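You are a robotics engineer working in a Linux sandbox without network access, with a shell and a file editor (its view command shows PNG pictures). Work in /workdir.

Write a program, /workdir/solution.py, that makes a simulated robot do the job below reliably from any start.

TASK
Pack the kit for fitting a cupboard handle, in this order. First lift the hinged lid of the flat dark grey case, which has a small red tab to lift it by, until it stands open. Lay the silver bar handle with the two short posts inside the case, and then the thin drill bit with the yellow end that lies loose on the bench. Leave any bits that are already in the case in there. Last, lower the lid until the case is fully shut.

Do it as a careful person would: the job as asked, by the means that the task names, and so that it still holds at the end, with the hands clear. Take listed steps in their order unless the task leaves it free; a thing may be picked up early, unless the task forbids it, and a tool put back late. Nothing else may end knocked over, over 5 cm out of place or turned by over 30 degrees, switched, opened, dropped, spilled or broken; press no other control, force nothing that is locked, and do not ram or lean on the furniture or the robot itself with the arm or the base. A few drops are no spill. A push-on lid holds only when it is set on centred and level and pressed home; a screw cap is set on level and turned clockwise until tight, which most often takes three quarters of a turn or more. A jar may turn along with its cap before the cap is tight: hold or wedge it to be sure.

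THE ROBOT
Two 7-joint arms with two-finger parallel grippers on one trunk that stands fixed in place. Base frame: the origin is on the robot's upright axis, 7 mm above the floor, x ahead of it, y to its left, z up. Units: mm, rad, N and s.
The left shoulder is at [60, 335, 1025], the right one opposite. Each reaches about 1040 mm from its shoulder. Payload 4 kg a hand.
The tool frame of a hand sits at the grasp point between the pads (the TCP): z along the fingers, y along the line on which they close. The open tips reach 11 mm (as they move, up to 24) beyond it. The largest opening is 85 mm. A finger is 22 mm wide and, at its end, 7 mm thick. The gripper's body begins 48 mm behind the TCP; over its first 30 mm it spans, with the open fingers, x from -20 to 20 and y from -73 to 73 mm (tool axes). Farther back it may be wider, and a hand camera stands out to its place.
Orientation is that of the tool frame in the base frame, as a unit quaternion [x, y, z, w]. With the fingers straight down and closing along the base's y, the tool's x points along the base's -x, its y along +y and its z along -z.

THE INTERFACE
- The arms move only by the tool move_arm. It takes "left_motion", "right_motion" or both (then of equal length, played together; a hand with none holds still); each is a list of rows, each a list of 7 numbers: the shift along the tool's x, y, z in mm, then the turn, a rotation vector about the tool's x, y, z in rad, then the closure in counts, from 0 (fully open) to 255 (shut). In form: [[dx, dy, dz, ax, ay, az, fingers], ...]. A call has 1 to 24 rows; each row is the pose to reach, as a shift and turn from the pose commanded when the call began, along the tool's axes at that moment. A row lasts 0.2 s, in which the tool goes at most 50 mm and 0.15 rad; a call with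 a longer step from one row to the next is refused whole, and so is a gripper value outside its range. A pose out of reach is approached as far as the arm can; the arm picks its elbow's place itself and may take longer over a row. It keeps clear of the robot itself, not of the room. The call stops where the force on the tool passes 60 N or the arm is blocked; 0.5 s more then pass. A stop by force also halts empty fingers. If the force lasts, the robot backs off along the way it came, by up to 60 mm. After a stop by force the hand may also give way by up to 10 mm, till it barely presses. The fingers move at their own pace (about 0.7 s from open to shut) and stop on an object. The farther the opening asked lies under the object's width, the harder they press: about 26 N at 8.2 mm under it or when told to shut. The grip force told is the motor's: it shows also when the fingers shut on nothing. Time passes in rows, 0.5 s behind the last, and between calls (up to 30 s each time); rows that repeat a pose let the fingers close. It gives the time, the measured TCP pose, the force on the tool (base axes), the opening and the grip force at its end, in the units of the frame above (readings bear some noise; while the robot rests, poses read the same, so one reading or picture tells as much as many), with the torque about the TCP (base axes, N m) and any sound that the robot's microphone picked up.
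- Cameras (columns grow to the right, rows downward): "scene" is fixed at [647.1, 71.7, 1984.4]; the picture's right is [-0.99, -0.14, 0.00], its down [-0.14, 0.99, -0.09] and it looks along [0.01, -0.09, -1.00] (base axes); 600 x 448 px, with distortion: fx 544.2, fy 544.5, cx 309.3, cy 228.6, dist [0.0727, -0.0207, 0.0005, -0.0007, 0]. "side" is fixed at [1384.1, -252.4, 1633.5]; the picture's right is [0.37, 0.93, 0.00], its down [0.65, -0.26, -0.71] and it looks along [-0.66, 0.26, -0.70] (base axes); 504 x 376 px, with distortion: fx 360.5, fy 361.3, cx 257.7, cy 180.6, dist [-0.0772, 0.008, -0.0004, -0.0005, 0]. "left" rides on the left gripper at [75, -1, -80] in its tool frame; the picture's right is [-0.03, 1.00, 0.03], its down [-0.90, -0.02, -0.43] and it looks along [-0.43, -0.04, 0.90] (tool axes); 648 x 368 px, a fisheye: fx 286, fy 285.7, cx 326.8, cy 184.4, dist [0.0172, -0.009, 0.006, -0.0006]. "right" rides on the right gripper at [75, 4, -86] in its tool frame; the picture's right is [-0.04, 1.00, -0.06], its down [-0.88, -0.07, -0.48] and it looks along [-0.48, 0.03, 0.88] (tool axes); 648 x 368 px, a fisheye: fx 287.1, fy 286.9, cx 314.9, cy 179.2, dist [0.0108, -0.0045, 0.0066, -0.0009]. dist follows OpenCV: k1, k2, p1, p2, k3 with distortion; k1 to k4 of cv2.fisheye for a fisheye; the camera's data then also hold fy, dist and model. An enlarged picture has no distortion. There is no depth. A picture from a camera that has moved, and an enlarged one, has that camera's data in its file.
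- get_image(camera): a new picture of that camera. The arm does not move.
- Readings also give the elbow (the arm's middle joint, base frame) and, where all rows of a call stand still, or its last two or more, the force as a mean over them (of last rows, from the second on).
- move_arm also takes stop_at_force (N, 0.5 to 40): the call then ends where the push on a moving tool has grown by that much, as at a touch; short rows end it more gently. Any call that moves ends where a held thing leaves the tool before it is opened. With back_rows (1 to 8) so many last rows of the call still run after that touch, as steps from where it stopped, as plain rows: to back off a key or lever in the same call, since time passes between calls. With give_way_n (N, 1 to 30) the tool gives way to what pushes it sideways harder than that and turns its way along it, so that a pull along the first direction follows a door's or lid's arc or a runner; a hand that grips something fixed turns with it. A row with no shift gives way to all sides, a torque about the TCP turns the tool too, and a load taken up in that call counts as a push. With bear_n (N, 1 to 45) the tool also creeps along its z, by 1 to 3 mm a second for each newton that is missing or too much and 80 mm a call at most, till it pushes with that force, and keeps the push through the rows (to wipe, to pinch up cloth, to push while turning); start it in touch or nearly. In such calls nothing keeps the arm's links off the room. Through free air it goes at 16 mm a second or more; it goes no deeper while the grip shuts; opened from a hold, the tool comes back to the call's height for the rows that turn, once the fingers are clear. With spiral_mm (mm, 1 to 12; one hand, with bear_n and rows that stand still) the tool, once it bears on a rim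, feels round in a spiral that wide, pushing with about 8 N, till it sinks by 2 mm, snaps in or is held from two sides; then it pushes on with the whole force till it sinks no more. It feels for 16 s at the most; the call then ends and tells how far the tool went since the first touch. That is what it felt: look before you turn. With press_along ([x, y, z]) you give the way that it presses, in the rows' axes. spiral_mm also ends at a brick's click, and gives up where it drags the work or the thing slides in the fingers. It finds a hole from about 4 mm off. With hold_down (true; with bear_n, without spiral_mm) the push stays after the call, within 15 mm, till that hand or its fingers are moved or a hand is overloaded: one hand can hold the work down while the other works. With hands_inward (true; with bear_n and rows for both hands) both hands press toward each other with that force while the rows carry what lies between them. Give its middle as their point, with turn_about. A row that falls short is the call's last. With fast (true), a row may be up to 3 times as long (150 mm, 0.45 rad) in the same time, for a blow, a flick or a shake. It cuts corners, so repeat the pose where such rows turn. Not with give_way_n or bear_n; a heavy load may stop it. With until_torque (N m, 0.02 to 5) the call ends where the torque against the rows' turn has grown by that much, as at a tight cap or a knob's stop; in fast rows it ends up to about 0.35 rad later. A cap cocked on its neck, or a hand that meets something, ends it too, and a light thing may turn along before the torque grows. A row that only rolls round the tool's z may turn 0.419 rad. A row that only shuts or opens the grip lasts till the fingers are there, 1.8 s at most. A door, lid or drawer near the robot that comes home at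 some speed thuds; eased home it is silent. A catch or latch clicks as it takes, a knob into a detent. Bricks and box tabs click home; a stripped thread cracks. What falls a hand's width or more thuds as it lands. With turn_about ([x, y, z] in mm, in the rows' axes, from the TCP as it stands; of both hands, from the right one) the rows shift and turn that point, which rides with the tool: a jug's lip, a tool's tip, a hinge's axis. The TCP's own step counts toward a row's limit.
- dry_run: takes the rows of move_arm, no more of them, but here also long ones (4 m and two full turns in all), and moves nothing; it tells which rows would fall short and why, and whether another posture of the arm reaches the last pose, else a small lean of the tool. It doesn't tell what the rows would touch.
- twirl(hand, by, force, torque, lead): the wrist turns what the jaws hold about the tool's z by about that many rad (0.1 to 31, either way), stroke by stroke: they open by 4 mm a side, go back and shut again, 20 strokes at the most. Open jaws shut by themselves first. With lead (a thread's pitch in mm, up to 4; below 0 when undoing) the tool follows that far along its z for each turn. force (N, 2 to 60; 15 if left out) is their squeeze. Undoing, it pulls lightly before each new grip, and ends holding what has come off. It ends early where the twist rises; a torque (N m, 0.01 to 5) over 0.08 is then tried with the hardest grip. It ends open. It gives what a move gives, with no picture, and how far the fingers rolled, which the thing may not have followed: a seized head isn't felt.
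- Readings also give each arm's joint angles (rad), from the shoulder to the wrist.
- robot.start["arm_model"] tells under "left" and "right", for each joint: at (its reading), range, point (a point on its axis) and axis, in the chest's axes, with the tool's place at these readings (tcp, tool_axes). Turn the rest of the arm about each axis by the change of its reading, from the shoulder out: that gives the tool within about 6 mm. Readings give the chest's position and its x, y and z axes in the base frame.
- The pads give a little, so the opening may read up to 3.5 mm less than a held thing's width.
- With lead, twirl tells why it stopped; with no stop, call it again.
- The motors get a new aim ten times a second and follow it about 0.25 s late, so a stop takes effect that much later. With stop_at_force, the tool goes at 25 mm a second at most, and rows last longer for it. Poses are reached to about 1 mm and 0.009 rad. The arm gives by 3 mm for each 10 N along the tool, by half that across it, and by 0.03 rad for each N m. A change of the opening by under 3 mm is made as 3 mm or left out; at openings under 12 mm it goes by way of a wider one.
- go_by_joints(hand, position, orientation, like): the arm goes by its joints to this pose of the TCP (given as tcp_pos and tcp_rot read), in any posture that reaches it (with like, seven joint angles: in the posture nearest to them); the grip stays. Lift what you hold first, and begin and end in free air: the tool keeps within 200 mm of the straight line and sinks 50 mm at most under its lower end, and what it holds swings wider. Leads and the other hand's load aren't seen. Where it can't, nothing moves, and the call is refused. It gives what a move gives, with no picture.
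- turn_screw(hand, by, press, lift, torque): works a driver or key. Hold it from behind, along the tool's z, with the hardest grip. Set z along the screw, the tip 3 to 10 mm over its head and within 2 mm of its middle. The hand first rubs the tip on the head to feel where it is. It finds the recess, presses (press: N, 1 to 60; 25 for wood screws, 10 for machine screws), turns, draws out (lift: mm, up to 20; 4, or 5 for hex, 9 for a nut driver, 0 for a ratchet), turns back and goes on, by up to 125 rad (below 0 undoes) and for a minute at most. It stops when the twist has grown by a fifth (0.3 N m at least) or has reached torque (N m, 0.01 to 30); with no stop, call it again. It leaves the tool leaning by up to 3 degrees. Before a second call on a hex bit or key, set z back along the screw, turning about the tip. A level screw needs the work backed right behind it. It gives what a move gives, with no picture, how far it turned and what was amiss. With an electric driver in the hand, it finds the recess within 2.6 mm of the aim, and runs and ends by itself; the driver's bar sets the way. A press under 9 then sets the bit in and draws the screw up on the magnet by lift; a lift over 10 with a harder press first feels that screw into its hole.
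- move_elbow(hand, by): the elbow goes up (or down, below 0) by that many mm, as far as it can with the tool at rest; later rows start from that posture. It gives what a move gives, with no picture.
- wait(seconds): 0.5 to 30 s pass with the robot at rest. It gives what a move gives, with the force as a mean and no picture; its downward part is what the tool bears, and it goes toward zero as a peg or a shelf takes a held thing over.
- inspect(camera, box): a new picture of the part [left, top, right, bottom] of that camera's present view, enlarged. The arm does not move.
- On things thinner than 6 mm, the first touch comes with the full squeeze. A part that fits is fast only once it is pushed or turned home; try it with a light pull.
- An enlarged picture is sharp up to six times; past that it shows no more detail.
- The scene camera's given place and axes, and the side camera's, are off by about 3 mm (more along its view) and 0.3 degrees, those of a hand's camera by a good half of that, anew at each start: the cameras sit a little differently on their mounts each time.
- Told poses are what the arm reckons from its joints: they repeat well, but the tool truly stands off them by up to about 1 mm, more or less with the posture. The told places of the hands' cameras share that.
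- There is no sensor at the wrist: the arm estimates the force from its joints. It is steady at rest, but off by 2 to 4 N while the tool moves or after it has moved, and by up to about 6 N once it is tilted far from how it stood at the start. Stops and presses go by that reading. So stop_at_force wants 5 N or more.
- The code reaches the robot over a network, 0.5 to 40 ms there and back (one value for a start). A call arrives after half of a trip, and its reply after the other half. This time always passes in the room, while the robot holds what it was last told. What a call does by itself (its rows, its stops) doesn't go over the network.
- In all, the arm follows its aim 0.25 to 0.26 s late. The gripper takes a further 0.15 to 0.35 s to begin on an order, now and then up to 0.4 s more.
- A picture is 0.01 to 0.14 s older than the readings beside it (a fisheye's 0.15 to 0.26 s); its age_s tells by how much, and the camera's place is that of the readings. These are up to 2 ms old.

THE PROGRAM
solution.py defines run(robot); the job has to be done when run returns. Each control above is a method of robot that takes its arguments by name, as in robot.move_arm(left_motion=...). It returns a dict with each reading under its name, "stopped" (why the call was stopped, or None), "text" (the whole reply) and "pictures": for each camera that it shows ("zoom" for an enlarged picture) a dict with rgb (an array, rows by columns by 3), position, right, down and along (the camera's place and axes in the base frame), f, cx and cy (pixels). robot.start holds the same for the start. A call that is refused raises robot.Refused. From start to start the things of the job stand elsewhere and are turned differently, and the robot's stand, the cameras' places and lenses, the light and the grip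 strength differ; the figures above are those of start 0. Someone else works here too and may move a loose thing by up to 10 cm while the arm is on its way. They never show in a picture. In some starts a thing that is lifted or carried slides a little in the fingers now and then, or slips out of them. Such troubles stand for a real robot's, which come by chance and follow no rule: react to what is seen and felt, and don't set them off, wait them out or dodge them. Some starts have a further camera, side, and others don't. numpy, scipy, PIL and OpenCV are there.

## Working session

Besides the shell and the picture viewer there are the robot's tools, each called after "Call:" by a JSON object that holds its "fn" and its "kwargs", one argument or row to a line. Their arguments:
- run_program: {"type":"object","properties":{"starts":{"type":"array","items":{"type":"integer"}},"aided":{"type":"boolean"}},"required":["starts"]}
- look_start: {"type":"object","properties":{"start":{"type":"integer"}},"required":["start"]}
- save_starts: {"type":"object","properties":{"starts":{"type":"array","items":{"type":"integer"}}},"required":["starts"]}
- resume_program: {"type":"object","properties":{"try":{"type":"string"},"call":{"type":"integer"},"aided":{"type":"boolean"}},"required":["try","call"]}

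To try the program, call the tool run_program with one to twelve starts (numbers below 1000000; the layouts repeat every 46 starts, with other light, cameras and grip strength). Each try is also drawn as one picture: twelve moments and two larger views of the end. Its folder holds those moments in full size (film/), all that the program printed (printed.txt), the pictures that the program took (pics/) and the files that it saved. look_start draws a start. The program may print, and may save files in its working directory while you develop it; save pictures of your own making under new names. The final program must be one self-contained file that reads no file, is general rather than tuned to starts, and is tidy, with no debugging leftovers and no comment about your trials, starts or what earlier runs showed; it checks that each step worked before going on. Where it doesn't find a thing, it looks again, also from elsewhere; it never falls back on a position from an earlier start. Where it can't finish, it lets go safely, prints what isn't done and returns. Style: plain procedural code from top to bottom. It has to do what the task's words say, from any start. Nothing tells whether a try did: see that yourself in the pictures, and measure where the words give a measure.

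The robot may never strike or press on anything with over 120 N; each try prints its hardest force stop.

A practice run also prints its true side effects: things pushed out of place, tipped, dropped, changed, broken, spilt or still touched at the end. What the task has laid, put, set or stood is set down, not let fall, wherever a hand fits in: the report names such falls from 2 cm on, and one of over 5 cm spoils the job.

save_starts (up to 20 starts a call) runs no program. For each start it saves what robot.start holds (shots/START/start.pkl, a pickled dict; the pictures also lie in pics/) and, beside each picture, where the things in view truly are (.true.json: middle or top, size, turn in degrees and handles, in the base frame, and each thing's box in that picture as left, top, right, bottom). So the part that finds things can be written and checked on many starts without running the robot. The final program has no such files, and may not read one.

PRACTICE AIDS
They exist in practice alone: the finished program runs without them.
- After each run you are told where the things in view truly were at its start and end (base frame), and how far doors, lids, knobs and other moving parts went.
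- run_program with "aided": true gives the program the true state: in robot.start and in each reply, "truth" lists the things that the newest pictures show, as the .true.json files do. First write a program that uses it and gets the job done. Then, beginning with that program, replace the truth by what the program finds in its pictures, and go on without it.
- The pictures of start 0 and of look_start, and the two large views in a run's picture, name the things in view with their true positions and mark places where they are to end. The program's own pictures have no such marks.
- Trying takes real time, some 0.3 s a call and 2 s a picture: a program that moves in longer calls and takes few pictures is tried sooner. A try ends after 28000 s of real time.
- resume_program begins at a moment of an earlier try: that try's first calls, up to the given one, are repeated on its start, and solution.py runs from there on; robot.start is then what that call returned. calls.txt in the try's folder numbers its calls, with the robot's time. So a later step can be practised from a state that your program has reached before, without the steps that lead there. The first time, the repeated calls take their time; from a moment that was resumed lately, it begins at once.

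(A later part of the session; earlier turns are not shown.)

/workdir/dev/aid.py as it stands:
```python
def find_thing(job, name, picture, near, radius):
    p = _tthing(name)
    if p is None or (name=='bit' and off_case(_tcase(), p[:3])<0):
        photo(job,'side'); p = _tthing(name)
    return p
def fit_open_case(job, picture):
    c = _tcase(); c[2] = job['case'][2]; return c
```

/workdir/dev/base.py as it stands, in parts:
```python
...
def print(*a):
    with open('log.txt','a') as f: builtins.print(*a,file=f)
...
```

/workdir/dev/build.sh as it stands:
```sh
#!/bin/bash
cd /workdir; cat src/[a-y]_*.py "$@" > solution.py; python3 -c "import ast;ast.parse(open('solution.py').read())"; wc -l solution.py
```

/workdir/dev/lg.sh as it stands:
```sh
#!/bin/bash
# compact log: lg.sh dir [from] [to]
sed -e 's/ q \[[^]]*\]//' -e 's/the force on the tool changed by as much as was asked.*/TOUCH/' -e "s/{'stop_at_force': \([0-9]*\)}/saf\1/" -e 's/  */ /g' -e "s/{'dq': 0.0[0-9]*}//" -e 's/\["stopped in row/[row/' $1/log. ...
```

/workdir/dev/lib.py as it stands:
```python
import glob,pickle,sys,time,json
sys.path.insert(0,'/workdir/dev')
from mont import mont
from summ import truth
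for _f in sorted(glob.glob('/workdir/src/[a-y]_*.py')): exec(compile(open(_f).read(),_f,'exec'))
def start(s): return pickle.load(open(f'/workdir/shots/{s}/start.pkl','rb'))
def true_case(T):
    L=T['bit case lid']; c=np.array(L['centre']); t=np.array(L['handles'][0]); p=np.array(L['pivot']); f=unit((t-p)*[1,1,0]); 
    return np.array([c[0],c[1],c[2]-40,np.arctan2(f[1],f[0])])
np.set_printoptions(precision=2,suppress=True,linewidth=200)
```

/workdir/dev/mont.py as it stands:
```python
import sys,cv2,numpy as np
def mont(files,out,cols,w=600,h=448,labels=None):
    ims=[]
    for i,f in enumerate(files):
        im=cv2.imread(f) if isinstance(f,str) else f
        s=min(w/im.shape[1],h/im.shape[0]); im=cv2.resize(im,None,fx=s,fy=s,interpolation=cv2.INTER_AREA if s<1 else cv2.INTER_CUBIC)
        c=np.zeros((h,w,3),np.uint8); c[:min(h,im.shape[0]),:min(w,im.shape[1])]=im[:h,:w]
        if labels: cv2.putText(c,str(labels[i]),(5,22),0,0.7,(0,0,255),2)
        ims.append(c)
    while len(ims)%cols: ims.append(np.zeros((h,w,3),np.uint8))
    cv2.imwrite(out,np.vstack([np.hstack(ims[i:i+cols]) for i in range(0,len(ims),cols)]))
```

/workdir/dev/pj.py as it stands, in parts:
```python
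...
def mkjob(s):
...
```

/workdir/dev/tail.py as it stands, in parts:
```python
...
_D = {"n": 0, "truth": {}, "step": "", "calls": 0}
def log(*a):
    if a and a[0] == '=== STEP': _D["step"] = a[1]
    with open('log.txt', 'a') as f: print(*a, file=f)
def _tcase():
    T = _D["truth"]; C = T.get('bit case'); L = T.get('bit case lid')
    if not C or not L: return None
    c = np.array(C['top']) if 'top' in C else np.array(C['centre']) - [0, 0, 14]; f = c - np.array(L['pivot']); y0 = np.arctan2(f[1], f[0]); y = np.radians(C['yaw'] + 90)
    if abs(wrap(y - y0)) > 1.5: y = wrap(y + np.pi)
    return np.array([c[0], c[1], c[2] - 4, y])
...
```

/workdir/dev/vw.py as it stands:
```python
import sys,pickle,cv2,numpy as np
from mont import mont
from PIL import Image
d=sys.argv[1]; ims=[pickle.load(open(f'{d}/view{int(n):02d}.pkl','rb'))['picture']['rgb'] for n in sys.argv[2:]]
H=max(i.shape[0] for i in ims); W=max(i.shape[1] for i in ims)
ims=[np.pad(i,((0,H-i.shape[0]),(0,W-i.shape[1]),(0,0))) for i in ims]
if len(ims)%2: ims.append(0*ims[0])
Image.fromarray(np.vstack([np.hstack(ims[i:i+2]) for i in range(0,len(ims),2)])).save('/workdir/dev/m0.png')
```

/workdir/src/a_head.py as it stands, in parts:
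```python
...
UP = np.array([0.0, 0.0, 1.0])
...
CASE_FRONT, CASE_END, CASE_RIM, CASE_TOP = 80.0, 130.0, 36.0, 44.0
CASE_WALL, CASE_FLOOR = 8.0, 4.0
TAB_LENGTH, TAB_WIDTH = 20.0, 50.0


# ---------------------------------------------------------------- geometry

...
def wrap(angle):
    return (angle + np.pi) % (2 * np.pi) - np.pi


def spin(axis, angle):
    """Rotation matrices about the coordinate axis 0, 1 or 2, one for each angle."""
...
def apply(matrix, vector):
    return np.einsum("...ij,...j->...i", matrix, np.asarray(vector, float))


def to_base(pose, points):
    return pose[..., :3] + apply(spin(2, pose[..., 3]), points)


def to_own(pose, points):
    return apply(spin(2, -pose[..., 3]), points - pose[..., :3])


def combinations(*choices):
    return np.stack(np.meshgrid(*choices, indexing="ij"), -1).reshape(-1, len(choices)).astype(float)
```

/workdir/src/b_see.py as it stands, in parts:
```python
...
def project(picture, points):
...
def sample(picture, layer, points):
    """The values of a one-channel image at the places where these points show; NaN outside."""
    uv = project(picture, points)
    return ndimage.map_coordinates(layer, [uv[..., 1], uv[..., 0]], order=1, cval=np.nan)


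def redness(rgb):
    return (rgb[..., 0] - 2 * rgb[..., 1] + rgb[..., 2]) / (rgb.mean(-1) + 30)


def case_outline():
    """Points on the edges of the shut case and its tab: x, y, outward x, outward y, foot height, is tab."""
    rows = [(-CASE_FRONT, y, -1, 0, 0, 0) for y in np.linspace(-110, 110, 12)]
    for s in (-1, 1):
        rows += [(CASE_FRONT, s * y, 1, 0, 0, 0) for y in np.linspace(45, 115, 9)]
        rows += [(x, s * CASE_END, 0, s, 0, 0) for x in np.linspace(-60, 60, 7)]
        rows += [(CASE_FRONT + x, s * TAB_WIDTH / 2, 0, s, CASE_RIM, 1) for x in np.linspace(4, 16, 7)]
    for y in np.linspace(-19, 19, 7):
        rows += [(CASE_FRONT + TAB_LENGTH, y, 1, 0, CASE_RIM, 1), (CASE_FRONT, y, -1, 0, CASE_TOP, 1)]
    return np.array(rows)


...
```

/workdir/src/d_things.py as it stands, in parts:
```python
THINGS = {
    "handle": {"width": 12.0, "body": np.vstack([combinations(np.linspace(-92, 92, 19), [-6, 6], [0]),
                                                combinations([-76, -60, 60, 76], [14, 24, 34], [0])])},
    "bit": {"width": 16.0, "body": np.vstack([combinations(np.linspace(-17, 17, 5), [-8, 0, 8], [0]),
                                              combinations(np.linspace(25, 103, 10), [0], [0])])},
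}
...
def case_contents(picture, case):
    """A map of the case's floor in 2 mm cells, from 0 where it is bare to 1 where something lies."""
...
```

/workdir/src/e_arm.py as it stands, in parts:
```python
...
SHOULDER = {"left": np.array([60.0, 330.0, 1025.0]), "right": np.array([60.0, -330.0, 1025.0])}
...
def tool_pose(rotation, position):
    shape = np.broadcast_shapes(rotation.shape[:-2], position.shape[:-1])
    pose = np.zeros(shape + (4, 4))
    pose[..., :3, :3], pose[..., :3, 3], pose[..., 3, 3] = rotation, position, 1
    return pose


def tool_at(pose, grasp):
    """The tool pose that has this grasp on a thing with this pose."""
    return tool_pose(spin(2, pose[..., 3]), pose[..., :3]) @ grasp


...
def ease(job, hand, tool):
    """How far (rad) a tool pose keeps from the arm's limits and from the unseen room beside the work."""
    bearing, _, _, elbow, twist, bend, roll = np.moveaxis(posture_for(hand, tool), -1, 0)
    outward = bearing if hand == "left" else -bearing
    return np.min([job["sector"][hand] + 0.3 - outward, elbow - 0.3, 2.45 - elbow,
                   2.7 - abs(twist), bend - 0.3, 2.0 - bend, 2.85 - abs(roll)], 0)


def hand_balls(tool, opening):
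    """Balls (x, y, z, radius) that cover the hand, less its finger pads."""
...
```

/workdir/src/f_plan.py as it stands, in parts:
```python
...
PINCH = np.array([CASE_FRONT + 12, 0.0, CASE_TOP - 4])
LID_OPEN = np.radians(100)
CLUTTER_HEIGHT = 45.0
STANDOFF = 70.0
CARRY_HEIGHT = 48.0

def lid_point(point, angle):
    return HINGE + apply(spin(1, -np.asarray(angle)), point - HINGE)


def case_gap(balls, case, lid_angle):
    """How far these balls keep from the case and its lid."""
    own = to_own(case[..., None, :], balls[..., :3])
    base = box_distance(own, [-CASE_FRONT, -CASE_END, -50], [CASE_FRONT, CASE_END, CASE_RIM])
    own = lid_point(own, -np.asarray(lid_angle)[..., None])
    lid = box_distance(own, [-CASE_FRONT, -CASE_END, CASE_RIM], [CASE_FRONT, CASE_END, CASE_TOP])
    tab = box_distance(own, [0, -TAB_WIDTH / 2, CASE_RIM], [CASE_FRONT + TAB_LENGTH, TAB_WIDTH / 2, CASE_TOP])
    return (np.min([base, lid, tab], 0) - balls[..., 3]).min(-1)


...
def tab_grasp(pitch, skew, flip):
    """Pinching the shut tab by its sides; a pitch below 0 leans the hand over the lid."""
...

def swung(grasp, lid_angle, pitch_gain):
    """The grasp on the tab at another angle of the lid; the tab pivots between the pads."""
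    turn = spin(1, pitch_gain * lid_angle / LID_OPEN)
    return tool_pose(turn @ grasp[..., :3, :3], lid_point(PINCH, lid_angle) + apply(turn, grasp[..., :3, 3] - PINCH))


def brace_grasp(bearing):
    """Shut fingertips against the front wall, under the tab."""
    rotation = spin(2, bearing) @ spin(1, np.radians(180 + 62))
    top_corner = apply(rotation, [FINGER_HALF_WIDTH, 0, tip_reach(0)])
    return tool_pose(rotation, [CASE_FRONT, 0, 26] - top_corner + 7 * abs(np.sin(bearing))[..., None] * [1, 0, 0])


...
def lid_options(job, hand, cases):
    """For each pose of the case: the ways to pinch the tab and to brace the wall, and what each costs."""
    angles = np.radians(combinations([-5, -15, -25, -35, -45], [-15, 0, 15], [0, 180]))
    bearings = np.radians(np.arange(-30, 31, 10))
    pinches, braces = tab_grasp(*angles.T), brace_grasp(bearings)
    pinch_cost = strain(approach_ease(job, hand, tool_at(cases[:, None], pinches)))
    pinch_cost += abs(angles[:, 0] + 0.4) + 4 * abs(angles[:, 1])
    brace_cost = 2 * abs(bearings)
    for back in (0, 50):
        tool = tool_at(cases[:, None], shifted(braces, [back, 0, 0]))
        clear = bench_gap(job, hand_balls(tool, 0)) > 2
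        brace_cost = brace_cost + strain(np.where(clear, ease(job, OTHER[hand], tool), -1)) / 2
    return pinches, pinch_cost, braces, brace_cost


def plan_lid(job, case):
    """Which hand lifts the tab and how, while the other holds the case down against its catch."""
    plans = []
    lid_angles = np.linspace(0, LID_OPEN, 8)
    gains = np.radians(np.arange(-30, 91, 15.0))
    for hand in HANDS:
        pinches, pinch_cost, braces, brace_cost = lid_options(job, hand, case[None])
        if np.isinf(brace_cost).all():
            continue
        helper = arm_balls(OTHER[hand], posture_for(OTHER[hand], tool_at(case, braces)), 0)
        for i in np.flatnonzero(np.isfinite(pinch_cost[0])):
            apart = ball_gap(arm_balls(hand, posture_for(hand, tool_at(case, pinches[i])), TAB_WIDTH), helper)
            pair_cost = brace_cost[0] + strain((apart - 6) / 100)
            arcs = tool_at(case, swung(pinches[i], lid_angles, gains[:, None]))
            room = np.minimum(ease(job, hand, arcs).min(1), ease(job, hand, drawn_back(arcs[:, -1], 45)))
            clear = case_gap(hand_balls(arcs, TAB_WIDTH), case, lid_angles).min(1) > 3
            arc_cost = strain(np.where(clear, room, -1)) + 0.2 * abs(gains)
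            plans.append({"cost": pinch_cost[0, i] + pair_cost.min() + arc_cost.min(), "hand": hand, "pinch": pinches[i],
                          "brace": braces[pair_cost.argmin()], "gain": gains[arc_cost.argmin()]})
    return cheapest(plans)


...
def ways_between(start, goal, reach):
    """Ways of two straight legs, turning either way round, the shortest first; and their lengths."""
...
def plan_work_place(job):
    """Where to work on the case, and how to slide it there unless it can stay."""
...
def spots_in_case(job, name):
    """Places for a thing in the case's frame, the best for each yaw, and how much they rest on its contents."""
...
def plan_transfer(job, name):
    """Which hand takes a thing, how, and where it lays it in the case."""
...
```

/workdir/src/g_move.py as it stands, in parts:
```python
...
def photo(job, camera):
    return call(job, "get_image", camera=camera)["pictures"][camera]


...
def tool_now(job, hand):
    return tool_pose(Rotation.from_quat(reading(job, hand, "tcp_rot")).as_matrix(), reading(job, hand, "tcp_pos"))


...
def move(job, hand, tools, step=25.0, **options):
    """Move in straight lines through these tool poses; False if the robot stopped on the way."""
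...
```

View /workdir/dev/m0.png

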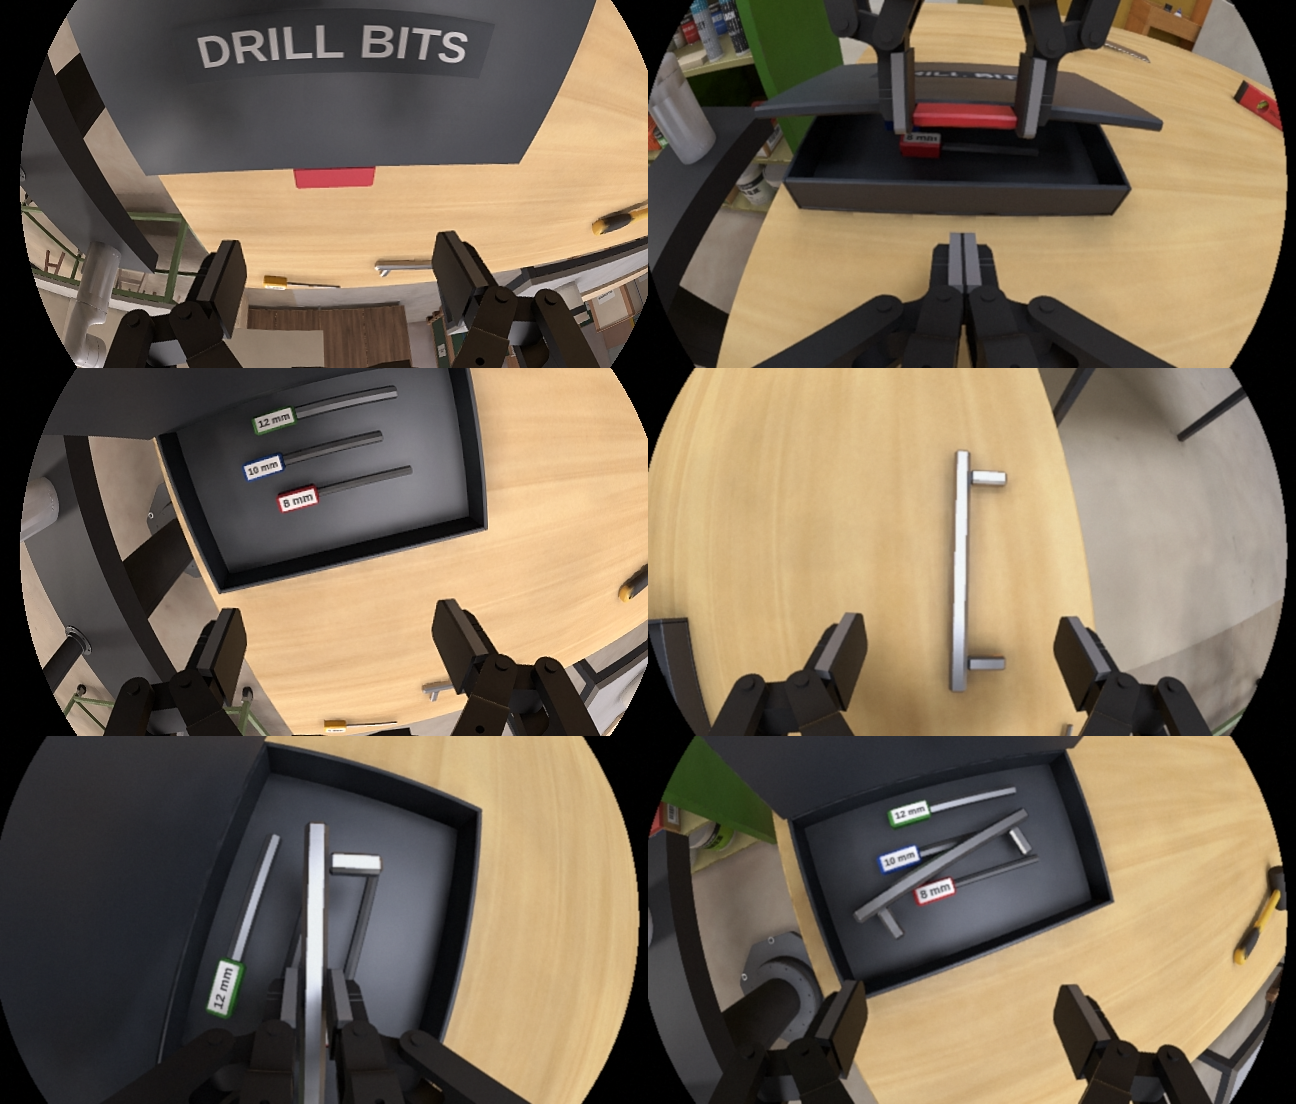

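```bash
cd /workdir && grep -n -e "left the tool" -e "^check_case" -e "^take_tab" -e PIC -e "^plan" -e "^release" runs/016_start14/log.txt | sed 's/  */ /g' | cut -c1-150 | head -24; ls runs/016_start2/ runs/016_start2/film; sed -n 44,49p runs/016_start2/calls.txt | cut -c1-200
```

```text
12:plan_work_place [] None 5.1s
13:plan_draw ['case'] {'cost': 1.51, 'hand': 'left', 'tools': [0.42, -0.01, -0.91], 'goal': array([718.1, 285.3, 849.2, 261.6])} 0.5s
21: PIC 1 {'camera': 'left'} true case [734. 286. 850. -99.] lid -0.0 [('bar h', [910.0, -60.0, 856.0], 146.0, 0), ('drill', [656.0, 90.0, 858.0], -16
22:check_case ['left'] -> True case [734.6 284.6 849.2 260.6] real 75
23:plan_work_place [] {'cost': 10.69, 'hand': 'left', 'pinch': [0.17, 0.0, -0.98], 'way': array([662.6, 260.6, 849.2, 260.6])} 5.4s
26: PIC 2 {'camera': 'left'} true case [734. 286. 850. -99.] lid -0.0 [('bar h', [910.0, -60.0, 856.0], 146.0, 0), ('drill', [656.0, 90.0, 858.0], -16
27:check_case ['left'] -> True case [734.7 287.6 849.2 261.2] real 98
32:take_tab ['left'] -> True case [734.7 287.6 849.2 261.2] real 109
40: PIC 3 {'camera': 'left'} true case [ 664. 259. 850. -100.] lid -0.0 [('bar h', [910.0, -60.0, 856.0], 146.0, 0), ('drill', [656.0, 90.0, 858.0], -
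41:check_case ['left'] -> True case [664.6 260.4 849.2 -99.4] real 140
46:take_tab ['left'] -> True case [664.6 260.4 849.2 -99.4] real 151
82:release_catch ['left'] -> True case [664.6 260.4 849.2 -99.4] real 209
86: PIC 4 {'camera': 'right'} true case [665. 264. 850. -99.] lid 18.7 [('bar h', [910.0, -60.0, 856.0], 146.0, 0), ('drill', [656.0, 90.0, 858.0], -1
88: 52 move l n20 t115 [ 669.6 290.4 1069.9] F [-0.2 -0.7 1. ] w 40.4 0.0 q [-0.4 0.8 0.3 0.7 0.1 1.7 -1.5] ['stopped in row 15 (left hand): the held 
93: PIC 5 {'camera': 'left'} true case [ 665. 268. 850. -100.] lid 58.7 [('bar h', [910.0, -60.0, 856.0], 146.0, 0), ('drill', [656.0, 90.0, 858.0], -
95: PIC 6 {'camera': 'scene'} true case [ 664. 268. 850. -100.] lid 2.6 [('bar h', [910.0, -60.0, 856.0], 146.0, 0), ('drill', [656.0, 90.0, 858.0], -
96:check_case ['left'] -> True case [658.8 268.5 849.2 -99.7] real 270
101:take_tab ['left'] -> True case [658.8 268.5 849.2 -99.7] real 286
139:release_catch ['left'] -> True case [658.8 268.5 849.2 -99.7] real 351
143: PIC 7 {'camera': 'right'} true case [659. 269. 850. -99.] lid 22.7 [('bar h', [910.0, -60.0, 856.0], 146.0, 0), ('drill', [656.0, 90.0, 858.0], -
145: 84 move l n20 t171 [ 662.2 282.6 1065.9] F [ 0.3 -0.8 0.7] w 45.2 0.0 q [-0.4 0.8 0.4 0.7 0.1 1.7 -1.5] ['stopped in row 13 (left hand): the held
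150: PIC 8 {'camera': 'left'} true case [655. 274. 850. -99.] lid 67.8 [('bar h', [910.0, -60.0, 856.0], 146.0, 0), ('drill', [656.0, 90.0, 858.0], -1
152: PIC 9 {'camera': 'scene'} true case [ 640. 272. 850. -103.] lid 2.6 [('bar h', [910.0, -60.0, 856.0], 146.0, 0), ('drill', [656.0, 90.0, 858.0], 
153:check_case ['left'] -> False case [ 634.7 272.1 849.2 -102.9] real 434
runs/016_start2/:
calls.txt
film
film.png
log.txt
pics
printed.txt
solution.py
view01.pkl
view02.pkl
view03.pkl
view04.pkl
view05.pkl
view06.pkl
view07.pkl
view08.pkl
view09.pkl

runs/016_start2/film:
00_0s.png
01_17s.png
02_36s.png
03_50s.png
04_61s.png
05_75s.png
06_96s.png
07_107s.png
08_114s.png
09_128s.png
10_141s.png
11_141s.png
44 89.6 s move_arm
45 89.7 s get_image
46 96.1 s go_by_joints
47 100.3 s move_arm
48 101.4 s move_arm
49 102.9 s move_arm
```

```bash
cd /workdir && cat > dev/t.py <<'E'
from pj import *
for s,c in ((2,[599.7,115.2,846.1,np.radians(-68.8)]),(14,[664.6,260.4,849.2,np.radians(-99.4)]),(44,[591.8,289.4,850.9,np.radians(278.5)])):
    job,d=mkjob(s); job['case']=np.array(c)
    p=plan_lid(job,job['case']); print(s,p['hand'],np.degrees(p['gain']),repr(p['pinch'].round(4).tolist()))
E
cd dev && python3 t.py
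```

```text
2 left 29.999999999999996 [[-0.9063, 0.0, 0.4226, 90.8112], [0.0, 1.0, 0.0, 0.0], [-0.4226, 0.0, -0.9063, 51.576], [0.0, 0.0, 0.0, 1.0]]Traceback (most recent call last):
  File "/workdir/dev/t.py", line 4, in <module>
    p=plan_lid(job,job['case']); print(s,p['hand'],np.degrees(p['gain']),repr(p['pinch'].round(4).tolist()))
                                         ~^^^^^^^^
TypeError: 'NoneType' object is not subscriptable
```

```bash
cd /workdir && cat > dev/x1.py <<'E'
def run(robot):
    _D.update({"n": 0, "truth": {}, "step": "", "calls": 0, "all": []})
    job = {"robot": robot, "reading": dict(robot.start), "opening": {'left': 45, 'right': 0}, "out": {'left'}, "lid": 0.0, "kit": {}, "rest": {}, "sector": {}, "trail": []}
    case = job['case'] = np.array([599.7,115.2,846.1,np.radians(-68.8)])
    pinch = tab_grasp(*np.radians([[-25.],[0],[0]]))[0]
    for a in range(20, 100, 8):
        arc = tool_at(case, swung(pinch, np.radians([a + 4., a + 8]), np.radians(30)))
        ok = move(job, 'left', arc, step=15)
        photo(job, 'left')
        L = _D['truth']['bit case lid']; t = tool_now(job, 'left'); tip = (t @ [0, 0, 21, 1])[:3]
        log('want', a + 8, 'lid', L['now'], 'tip in lid', lid_point(to_own(_tcase(), tip), -np.radians(L['now'])), 'handle in tool', (np.linalg.inv(t) @ [*L['handles'][0], 1])[:3], 'handle in lid', lid_point(to_own(_tcase(), np.array(L['handles'][0])), -np.radians(L['now'])))
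        if not ok: break
E
dev/build.sh dev/tail.py dev/aid.py dev/x1.py
```

```text
1172 solution.py
```

Call:
{"fn": "resume_program", "kwargs": {
  "try": "016_start2",
  "call": 46,
  "aided": true
}}

```text
start 2: the program ran to its end; ended at 104 s after 18 calls; force stops 0; side effects: bit case was pushed out of place; the hand isn't clear of bit case lid; picture: runs/017_start2/film.png
truly, at the start (base frame, mm): bit case lid middle [770.0, 91.0, 886.0], turned to -0.0 degrees (shut 0.0, open 100.0); bar handle middle [867.0, -223.0, 852.0], turned -168.0 degrees; bit case top [770.0, 92.0, 850.0], turned 21.0 degrees; drill bit middle [596.0, -131.0, 854.0], turned -156.0 degrees
truly, at the end (base frame, mm): bit case lid middle [567.0, 197.0, 973.0], turned to 94.0 degrees (shut 0.0, open 100.0); bar handle middle [867.0, -223.0, 852.0], turned -168.0 degrees; bit case top [597.0, 120.0, 850.0], turned 21.0 degrees; drill bit middle [596.0, -131.0, 854.0], turned -156.0 degrees; drill bit middle [588.0, 172.0, 858.0], turned 21.0 degrees; drill bit middle [582.0, 133.0, 858.0], turned 21.0 degrees; bit case middle [597.0, 120.0, 864.0], turned 21.0 degrees; drill bit middle [613.0, 108.0, 857.0], turned 21.0 degrees; try square middle [937.0, 328.0, 852.0], turned -19.0 degrees
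truly, parts that move: bit case lid turns from 0 (shut) to 100 (open) degrees: -0 at the start, -0 to 94 on the way, 94 at the end
```

```bash
cd /workdir && W=150 dev/lg.sh runs/017_start2 | sed "s/\[('.*//" ; python3 dev/vw.py runs/017_start2 1 4 7 8
```

```text
 1 move l n2 t97 [626.3 46. 980.2] F [ 0.3 1.1 -3.4] w 50.1 22.4 
 PIC 1 {'camera': 'left'} true case [599. 117. 846. -69.] lid 27.8 
want 28 lid 27.8 tip in lid [95.9 0.1 29.9] handle in tool [ 5.4 0.4 11.1] handle in lid [92.6 0.5 40.7]
 3 move l n2 t98 [ 622.6 56.1 1000. ] F [ 0.3 -1.5 -1.2] w 50.1 20.8 
 PIC 2 {'camera': 'left'} true case [599. 117. 846. -69.] lid 35.6 
want 36 lid 35.6 tip in lid [94.4 0.2 28.7] handle in tool [ 6.2 -0.4 10.8] handle in lid [92.3 -0.2 40.4]
 5 move l n2 t99 [ 617.1 71.4 1019.5] F [ 4.2 -1.5 0.4] w 50.1 20.6 
 PIC 3 {'camera': 'left'} true case [598. 119. 846. -69.] lid 44.3 
want 44 lid 44.3 tip in lid [92.9 0.8 26.6] handle in tool [ 7.3 -0.3 10.2] handle in lid [92.5 0.5 39.6]
 7 move l n2 t100 [ 610.8 86.5 1035. ] F [ 1.2 -0.6 0. ] w 50.1 20.4 
 PIC 4 {'camera': 'left'} true case [598. 120. 846. -69.] lid 51.9 
want 52 lid 51.9 tip in lid [90.9 -0. 26.1] handle in tool [ 8.7 -0.3 9.7] handle in lid [92.2 -0.3 40.3]
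 9 move l n2 t101 [ 603.9 104.6 1049.3] F [ 0.5 -0.3 -2.9] w 50.1 20.5 
 PIC 5 {'camera': 'left'} true case [598. 120. 846. -69.] lid 60.4 
want 60 lid 60.4 tip in lid [88.8 -0. 25.3] handle in tool [10.1 0.3 9.1] handle in lid [92.3 0.3 40.6]
 11 move l n2 t102 [ 596.3 124.6 1060.5] F [ 0.3 -0.8 -1. ] w 50.1 20.4 
 PIC 6 {'camera': 'left'} true case [598. 120. 846. -69.] lid 69.0 
want 68 lid 69.0 tip in lid [86.5 0.1 25. ] handle in tool [11. -0.6 8.7] handle in lid [92.9 -0.6 40.3]
 13 move l n2 t103 [ 588.4 144.5 1068.2] F [ 1.2 -1.4 -0.7] w 50.1 20.8 
 PIC 7 {'camera': 'left'} true case [598. 120. 846. -69.] lid 77.1 
want 76 lid 77.1 tip in lid [84.6 -0.1 25. ] handle in tool [12.7 0. 9.7] handle in lid [92.2 -0.2 40.2]
 15 move l n2 t104 [ 578.9 166.6 1072.5] F [-0.1 0.1 -1.6] w 50.1 20.1 
 PIC 8 {'camera': 'left'} true case [597. 120. 846. -69.] lid 85.6 
want 84 lid 85.6 tip in lid [82.4 -0.2 25.5] handle in tool [14.3 0.3 9.5] handle in lid [92.8 0. 40.6]
 17 move l n2 t104 [ 571. 188.3 1074.7] F [ 0.5 1. -0.4] w 42.4 0.1 ['stopped in row 2 (left hand): the held thing left the tool; the commanded pose i
 PIC 9 {'camera': 'left'} true case [597. 120. 846. -69.] lid 94.0 
want 92 lid 94.0 tip in lid [81.8 0.2 25.6] handle in tool [15.3 -0.2 12.4] handle in lid [92.1 -0.1 39.9]
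```

View /workdir/dev/m0.png

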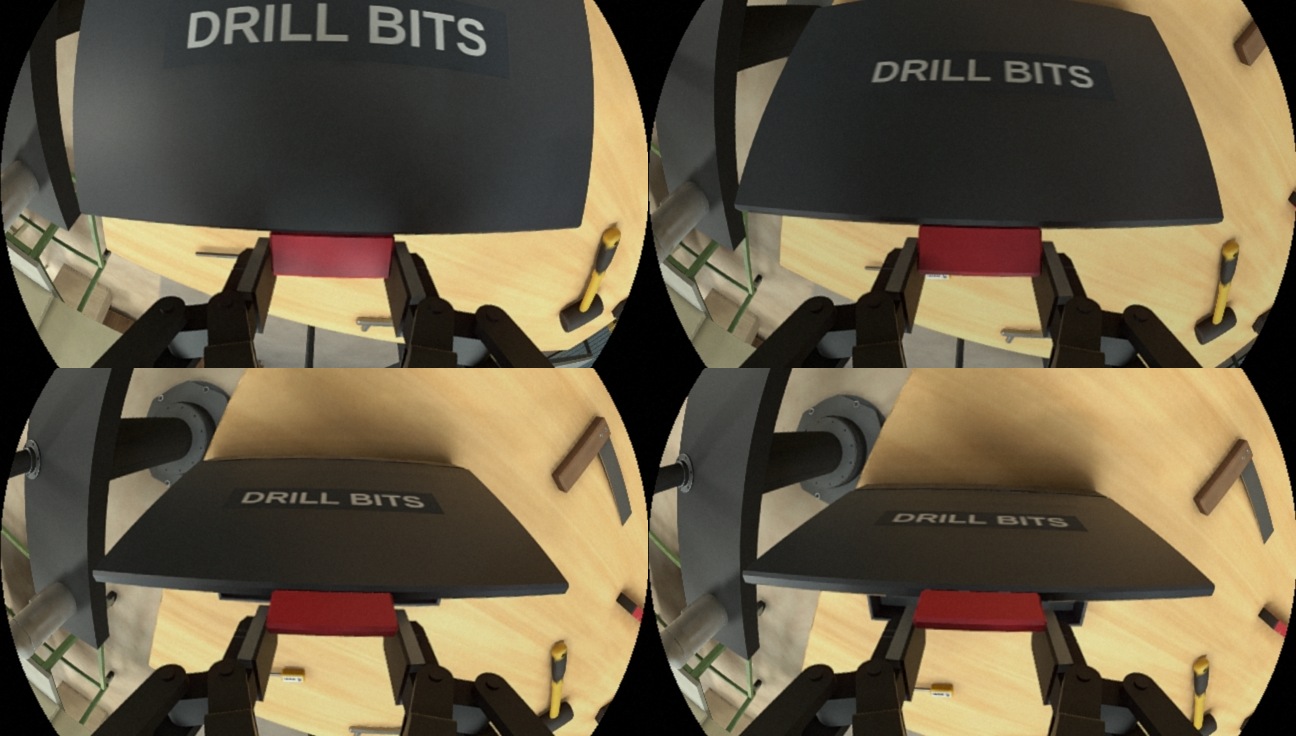

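```bash
cd /workdir && grep -c heard runs/016_start14/log.txt; grep -o "heard[^']*" runs/016_start*/log.txt; cat > dev/t.py <<'E'
from pj import *
job,d=mkjob(44); v=pickle.load(open('/workdir/runs/016_start44/view06.pkl','rb'))
job.update(case=v['case'],kit={'bit':v['kit']['bit']},lid=LID_OPEN); job['contents']=case_contents(v['picture'],v['case'])
name='bit'
pose, case = job["kit"][name], job["case"]
spots, spot_cost = spots_in_case(job, name); print(len(spots), np.c_[spots,spot_cost][np.argsort(spot_cost)[:8]])
pc=lib.plan_carry
def f(job,name,hand,grasp,goal):
    lifted = np.array([job["kit"][name], goal]); lifted[:, 2] = job["case"][2] + CARRY_HEIGHT
    ways, lengths = ways_between(*lifted, 220); tools = tool_at(ways, grasp)
    load = to_base(ways[:, :, None], THINGS[name]["body"][::4] + 25 * UP)
    load = np.concatenate([load, np.full(load.shape[:-1] + (1,), 25.0)], -1)
    print(hand,to_own(case,goal[:3]),case_gap(hand_balls(tools, 20), job["case"], job["lid"]).min(1).max(),case_gap(load, job["case"], job["lid"]).min(1).max(), ease(job, hand, tools).min(1).max())
    return pc(job,name,hand,grasp,goal)
lib.plan_carry=f
print(plan_transfer(job,'bit'))
E
cd dev && python3 t.py
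```

```text
0
41 [[ 42.    85.     4.     3.14   0.48]
 [ 42.    85.     4.     2.88   0.53]
 [ 42.   -85.     4.     3.4    0.63]
 [ 42.   -90.     4.     3.14   0.79]
 [ 12.    95.     4.     4.71   0.8 ]
 [ 27.    90.     4.     4.45   0.9 ]
 [ 42.    85.     4.     3.4    1.09]
 [  3.    90.     4.     4.97   1.12]]
left [42. 85.  4.] 39.211286592897864 -8.268047787414833 0.36040149636424434
left [42. 85.  4.] 39.211286592897864 -8.268047787414833 0.3957164209526125
left [42. 85.  4.] 38.0 -8.268047787414833 0.27334506505791367
left [42. 85.  4.] 28.22640376555816 -8.268047787414833 0.3112797588762465
left [42. 85.  4.] 39.211286592897864 -4.81172721126978 0.36040149636424434
left [42. 85.  4.] 39.211286592897864 -4.81172721126978 0.40010718428718156
left [42. 85.  4.] 38.0 -4.81172721126978 0.27334506505791367
left [42. 85.  4.] 30.91092460139899 -4.81172721126978 0.3112797588762465
left [42. 85.  4.] 38.98808213273412 -8.268047787414833 0.4365488540769731
left [42. 85.  4.] 38.98808213273412 -8.268047787414833 0.4365488540769731
left [ 42. -85.   4.] 39.211286592897864 -4.811727211269801 0.36040149636424434
left [ 42. -85.   4.] 39.211286592897864 -4.811727211269801 0.49195523966705595
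None
```

```bash
cd /workdir && python3 - <<'E'
import re
def sub(f,a,b,n=1):
    s=open(f).read(); assert a in s,(f,a); open(f,'w').write(s.replace(a,b) if n==0 else s.replace(a,b,n))
def cut(f,a,b,new):
    s=open(f).read(); i=s.index(a); j=s.index(b,i) if b else len(s); open(f,'w').write(s[:i]+new+s[j:])
open('dev/ed.py','w').write('''def sub(f,a,b,n=1):
    f='/workdir/'+f; s=open(f).read(); assert a in s,(f,a); open(f,'w').write(s.replace(a,b) if n==0 else s.replace(a,b,n))
def cut(f,a,b,new):
    f='/workdir/'+f; s=open(f).read(); i=s.index(a); j=s.index(b,i+1) if b else len(s); open(f,'w').write(s[:i]+new+s[j:])
''')
sub('src/a_head.py','TAB_LENGTH, TAB_WIDTH = 20.0, 50.0\n','''TAB_LENGTH, TAB_WIDTH = 20.0, 50.0
HINGE = np.array([-CASE_FRONT - 1, 0.0, CASE_TOP])
LID_OPEN = np.radians(100)
''')
sub('src/a_head.py','def combinations','''def lid_point(point, angle):
    """Where a point of the shut lid is, in the case's frame, once the lid has turned by this angle."""
    return HINGE + apply(spin(1, -np.asarray(angle)), point - HINGE)


def combinations''')
cut('src/f_plan.py','HINGE =','CLUTTER_HEIGHT','PINCH = np.array([CASE_FRONT + 7, 0.0, CASE_RIM])\n')
cut('src/f_plan.py','def lid_point','def case_gap','')
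cut('src/b_see.py','def case_outline',None,'''def box_outline(low, high, counts):
    """Points round a box that spans these x and y, with their outward directions; counts for -x, +x, -y, +y."""
    points, outward = [], []
    for side, count in enumerate(counts):
        axis, end = divmod(side, 2)
        for t in (np.arange(count) + 1) / (count + 1):
            share = np.where(np.arange(2) == axis, end, t)
            points.append(np.r_[low + share * np.subtract(high, low), 0])
            outward.append(np.eye(3)[axis] * (2 * end - 1))
    return np.array(points), np.array(outward)


def case_contrast(picture, poses, lid, width):
    """For each pose, how well dark lies inside the case's outline and red inside the tab's (each up to 1)."""
    per_mm = picture["f"] / np.linalg.norm(poses[0, :3] - picture["position"])
    width = max(width, 1.2 / per_mm)
    rgb = cv2.GaussianBlur(picture["rgb"].astype(np.float32), (0, 0), 0.5 * width * per_mm)
    body = box_outline([-CASE_FRONT, -CASE_END], [CASE_FRONT, CASE_END], (0 if lid else 12, 20, 8, 8))
    tab = box_outline([CASE_FRONT, -TAB_WIDTH / 2], [CASE_FRONT + TAB_LENGTH, TAB_WIDTH / 2], (7, 7, 7, 7))
    parts = (((rgb[..., 2] - 2 * rgb[..., 0]) / 130, body, 0, CASE_RIM if lid else CASE_TOP, 0.0),
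             (redness(rgb) / 0.45, tab, CASE_RIM, CASE_TOP, lid))
    result = []
    for layer, (points, outward), bottom, top, angle in parts:
        eye = lid_point(to_own(poses, picture["position"]), -angle)[:, None]
        at_root = (points[:, 0] == CASE_FRONT) & (abs(points[:, 1]) < TAB_WIDTH * 0.8)
        wall_shows = (((eye - points) * outward).sum(-1) > 0) & ~at_root
        edge = points + np.where(wall_shows == (eye[..., 2] > top), bottom, top)[..., None] * UP
        inner, outer = (sample(picture, layer, to_base(poses[:, None], lid_point(edge + by * outward, angle)))
                        for by in (-width, width))
        result.append(np.tanh(np.nan_to_num(inner - outer))[:, ~at_root | (bottom > 0)].mean(1))
    return np.array(result)


def fit_case(pictures, pose, lid, widths, free_height=False):
    """Slide the outline to its best match, from coarse to fine; an open lid's tab doesn't count."""
    random = np.random.default_rng(0)
    ray = pose[:3] - pictures[0]["position"]
    for width in widths:
        for spread in (width, 0.5 * width, 0.25 * width):
            shifts = random.normal(size=(120, 4)) * spread * [1, 1, 0, 0.008]
            shifts[:, :3] += random.normal(size=(120, 1)) * spread * 2 * free_height * ray / ray[2]
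            poses = pose + np.vstack([np.zeros(4), shifts, -shifts])
            score = sum([1, lid == 0] @ case_contrast(p, poses, lid, width) for p in pictures)
            pose = poses[np.argsort(-score)[:6]].mean(0)
    return pose


def case_match(picture, pose, lid=0.0):
    """How well the case's body and its tab show at this pose."""
    return case_contrast(picture, pose[None], lid, 5)[:, 0]


def search_case(picture, heights):
    """Try every red patch as the tab, with the shut case at every side of it; None if nothing fits."""
    red = redness(cv2.GaussianBlur(picture["rgb"].astype(np.float32), (0, 0), 1))
    spots = combinations(np.arange(1300, 100, -4), np.arange(-1200, 1200, 4), [np.median(heights) + CASE_TOP])
    level = np.nan_to_num(sample(picture, red, spots)).reshape(300, 600)
    level = ndimage.gaussian_filter(level, 2.5) - ndimage.gaussian_filter(level, 9)
    peaks = np.flatnonzero((level == ndimage.maximum_filter(level, 15)) & (level > 0.06))
    camera = np.asarray(picture["position"])
    best, best_match = None, 0.3
    for peak in peaks[np.argsort(-level.flat[peaks])][:5]:
        poses = combinations([0], [0], heights, np.radians(np.arange(0, 360, 5)))
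        ray = spots[peak] - camera
        tabs = camera + ray * (poses[:, 2:3] + CASE_TOP - camera[2]) / ray[2]
        poses[:, :2] = (tabs - to_base(poses, [CASE_FRONT + TAB_LENGTH / 2, 0, 0]))[:, :2]
        score = case_contrast(picture, poses, 0.0, 9)
        if score[0].max() > 0.2:
            pose = fit_case([picture], poses[score.sum(0).argmax()], 0.0, (8, 4), len(heights) > 1)
            match = case_match(picture, pose).min()
            if match > best_match:
                best, best_match = pose, match
    return best
''')
cut('src/f_plan.py','def swung','def brace_grasp','''def swung(grasp, lid_angle, last_pitch):
    """The grasp on the tab at another angle of the lid; the tab pivots between the pads as the hand leans."""
    first_pitch = np.arctan2(-grasp[..., 0, 2], -grasp[..., 2, 2])
    turn = spin(1, (last_pitch - first_pitch) * lid_angle / LID_OPEN)
    return tool_pose(turn @ grasp[..., :3, :3], lid_point(PINCH, lid_angle) + apply(turn, grasp[..., :3, 3] - PINCH))


''')
sub('src/f_plan.py','''    pinch_cost += abs(angles[:, 0] + 0.4) + 4 * abs(angles[:, 1])
''','''    pinch_cost += abs(angles[:, 0] + 0.4) + 4 * abs(angles[:, 1])
    pinch_cost[ease(job, hand, tool_at(cases[:, None], swung(pinches, LID_OPEN, LAST_PITCHES[0]))) < 0] = np.inf
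''')
sub('src/f_plan.py','CLUTTER_HEIGHT = 45.0','LAST_PITCHES = np.radians([-38, -45, -52, -60])\nCLUTTER_HEIGHT = 45.0')
sub('src/f_plan.py','    gains = np.radians(np.arange(-30, 91, 15.0))\n','')
sub('src/f_plan.py','gains[:, None]','LAST_PITCHES[:, None]')
sub('src/f_plan.py','0.2 * abs(gains)','2 * abs(LAST_PITCHES - LAST_PITCHES[2])')
sub('src/f_plan.py','"gain": gains[arc_cost.argmin()]','"last pitch": LAST_PITCHES[arc_cost.argmin()]')
E
cat > dev/t.py <<'E'
from pj import *
for s in map(int,sys.argv[1:]):
    job,d=mkjob(s); t=time.time(); p=plan_work_place(job)
    if not p: print(s,None); continue
    c=p['way'][-1] if 'way' in p else job['case']; l=plan_lid(job,c)
    print(s,job['case'][:2],int(np.degrees(job['case'][3])),'->',c[:2],int(np.degrees(wrap(c[3]))),'%.1f'%p['cost'],l['hand'][0],'%.1f'%l['cost'],int(np.degrees(l['last pitch'])),l['pinch'][:2,2],'%.0fs'%(time.time()-t))
E
cd dev; (python3 t.py $(seq 0 22) > /tmp/a.txt &  python3 t.py $(seq 23 45) > /tmp/b.txt; wait; cat /tmp/a.txt /tmp/b.txt | sed 's/  */ /g')
```

```text
0 [854. 122.] -141 -> [662. 26.] -93 14.8 l 2.4 -38 [0.57 0. ] 3s
1 [698. 96.] 0 -> [602. 168.] -72 2.8 l 0.5 -52 [0.57 0. ] 3s
2 [770. 91.] -68 -> [602. 91.] -44 7.0 l 3.5 -38 [0.42 0. ] 1s
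3 [673. 110.] 141 -> [601. 134.] 105 10.2 r 0.5 -52 [0.57 0. ] 1s
4 None
5 [806. 60.] -178 -> [590. 12.] -70 6.1 l 2.7 -38 [0.71 0. ] 2s
6 None
7 [577. 354.] 115 -> [721. 90.] -88 5.5 l 1.3 -52 [0.57 0. ] 2s
8 None
9 [589. 168.] 24 -> [541. 120.] -35 13.8 l 4.0 -38 [0.42 0. ] 1s
10 None
11 [900. 217.] -177 -> [612. 97.] -93 15.3 l 3.0 -38 [0.42 0. ] 2s
12 [857. 186.] -20 -> [737. 90.] -80 14.0 l 2.9 -38 [0.57 0. ] 1s
13 None
14 None
15 [718. 166.] -110 -> [670. 166.] -86 2.7 l 0.7 -52 [0.57 0. ] 2s
16 None
17 [619. 82.] -104 -> [595. 58.] -44 5.5 l 3.7 -38 [0.42 0. ] 1s
18 [734. 269.] -66 -> [590. 125.] -90 5.3 l 2.6 -38 [0.57 0. ] 1s
19 [780. 218.] -169 -> [636. 98.] -97 5.0 l 2.6 -38 [0.57 0. ] 2s
20 [600. 361.] 10 -> [720. 169.] -85 5.0 l 1.9 -52 [0.57 0. ] 2s
21 None
22 [779. 170.] -174 -> [635. 74.] -102 5.8 l 3.3 -38 [0.71 0. ] 2s
23 None
24 [ 663. -699.] 159 -> [ 471. -459.] 63 4.9 r 1.5 -52 [0.42 0. ] 3s
25 [543. 354.] -178 -> [663. 306.] -82 12.1 l 1.6 -45 [0.57 0. ] 3s
26 [551. 269.] 89 -> [575. 53.] 65 11.9 r 1.7 -45 [0.57 0. ] 1s
27 None
28 [771. 306.] 77 -> [627. 162.] -90 14.5 l 2.2 -38 [0.57 0. ] 1s
29 None
30 [755. 169.] 156 -> [635. -71.] 96 4.4 r 1.8 -52 [0.57 0. ] 3s
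31 [847. 133.] 14 -> [607. 109.] -45 8.1 l 3.6 -38 [0.42 0. ] 1s
32 [735. 94.] -100 -> [615. 142.] -88 3.1 l 0.7 -52 [0.57 0. ] 2s
33 [778. 185.] -165 -> [634. 65.] -69 6.5 l 2.6 -38 [0.57 0. ] 2s
34 None
35 [847. 276.] -169 -> [631. 132.] -97 5.4 l 2.6 -38 [0.57 0. ] 3s
36 [630. 143.] 77 -> [582. 95.] -54 7.0 l 4.0 -38 [0.42 0. ] 1s
37 [597. -21.] 117 -> [621. -45.] -50 7.2 l 3.8 -45 [0.57 0. ] 1s
38 None
39 [540. 408.] -105 -> [564. 240.] -93 3.9 l 1.2 -52 [0.57 0. ] 4s
40 None
41 None
42 None
43 None
44 None
45 [602. 388.] -154 -> [650. 172.] -82 4.1 l 1.0 -52 [0.57 0. ] 2s
```

```bash
cd /workdir && cat > dev/t2.py <<'E'
from pj import *
ims=[]
for s in (24,30,40,4):
    job,d=mkjob(s); p=d['pictures']['scene']; im=p['rgb'][...,::-1].copy()
    for h,sg in (('left',1),('right',-1)):
        for add,col in ((0.3,(0,0,255)),(0.5,(255,0,0))):
          b=sg*(job['sector'][h]+add)
          for z in (1050,1400):
            pts=SHOULDER[h]*[1,1,0]+np.outer(np.linspace(0,700,8),[np.cos(b),np.sin(b),0])+[0,0,z]
            cv2.polylines(im,[project(p,pts).astype(np.int32)],False,col,1)
    print(s,job['sector'],d['left_tcp_pos'],d['right_tcp_pos'],p['position'])
    ims.append(im)
    ims.append(d['pictures']['side']['rgb'][...,::-1].copy())
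mont(ims,'m0.png',4,480,360)
E
cd dev; python3 t2.py
```

```text
24 {'left': np.float64(-0.7378525296764331), 'right': np.float64(0.9752831348582198)} [458.5, -32.3, 1178.3] [263.8, -376.4, 1225.6] [ 518.9 -612.9 2042. ]
30 {'left': np.float64(-0.22763936056871076), 'right': np.float64(-0.018610372310488905)} [315.0, 205.3, 1204.0] [354.0, -127.3, 1216.6] [ 818.1 -124.  1944.2]
40 {'left': np.float64(0.8468431374355911), 'right': np.float64(-0.8114443760451386)} [373.6, 498.7, 1179.6] [375.9, 2.8, 1241.3] [ 547.2  332.2 2075.2]
4 {'left': np.float64(-0.16444046223558265), 'right': np.float64(-0.4351855462038585)} [385.1, 251.1, 1170.0] [372.2, -54.5, 1169.7] [ 653.7   97.6 1935.9]
```

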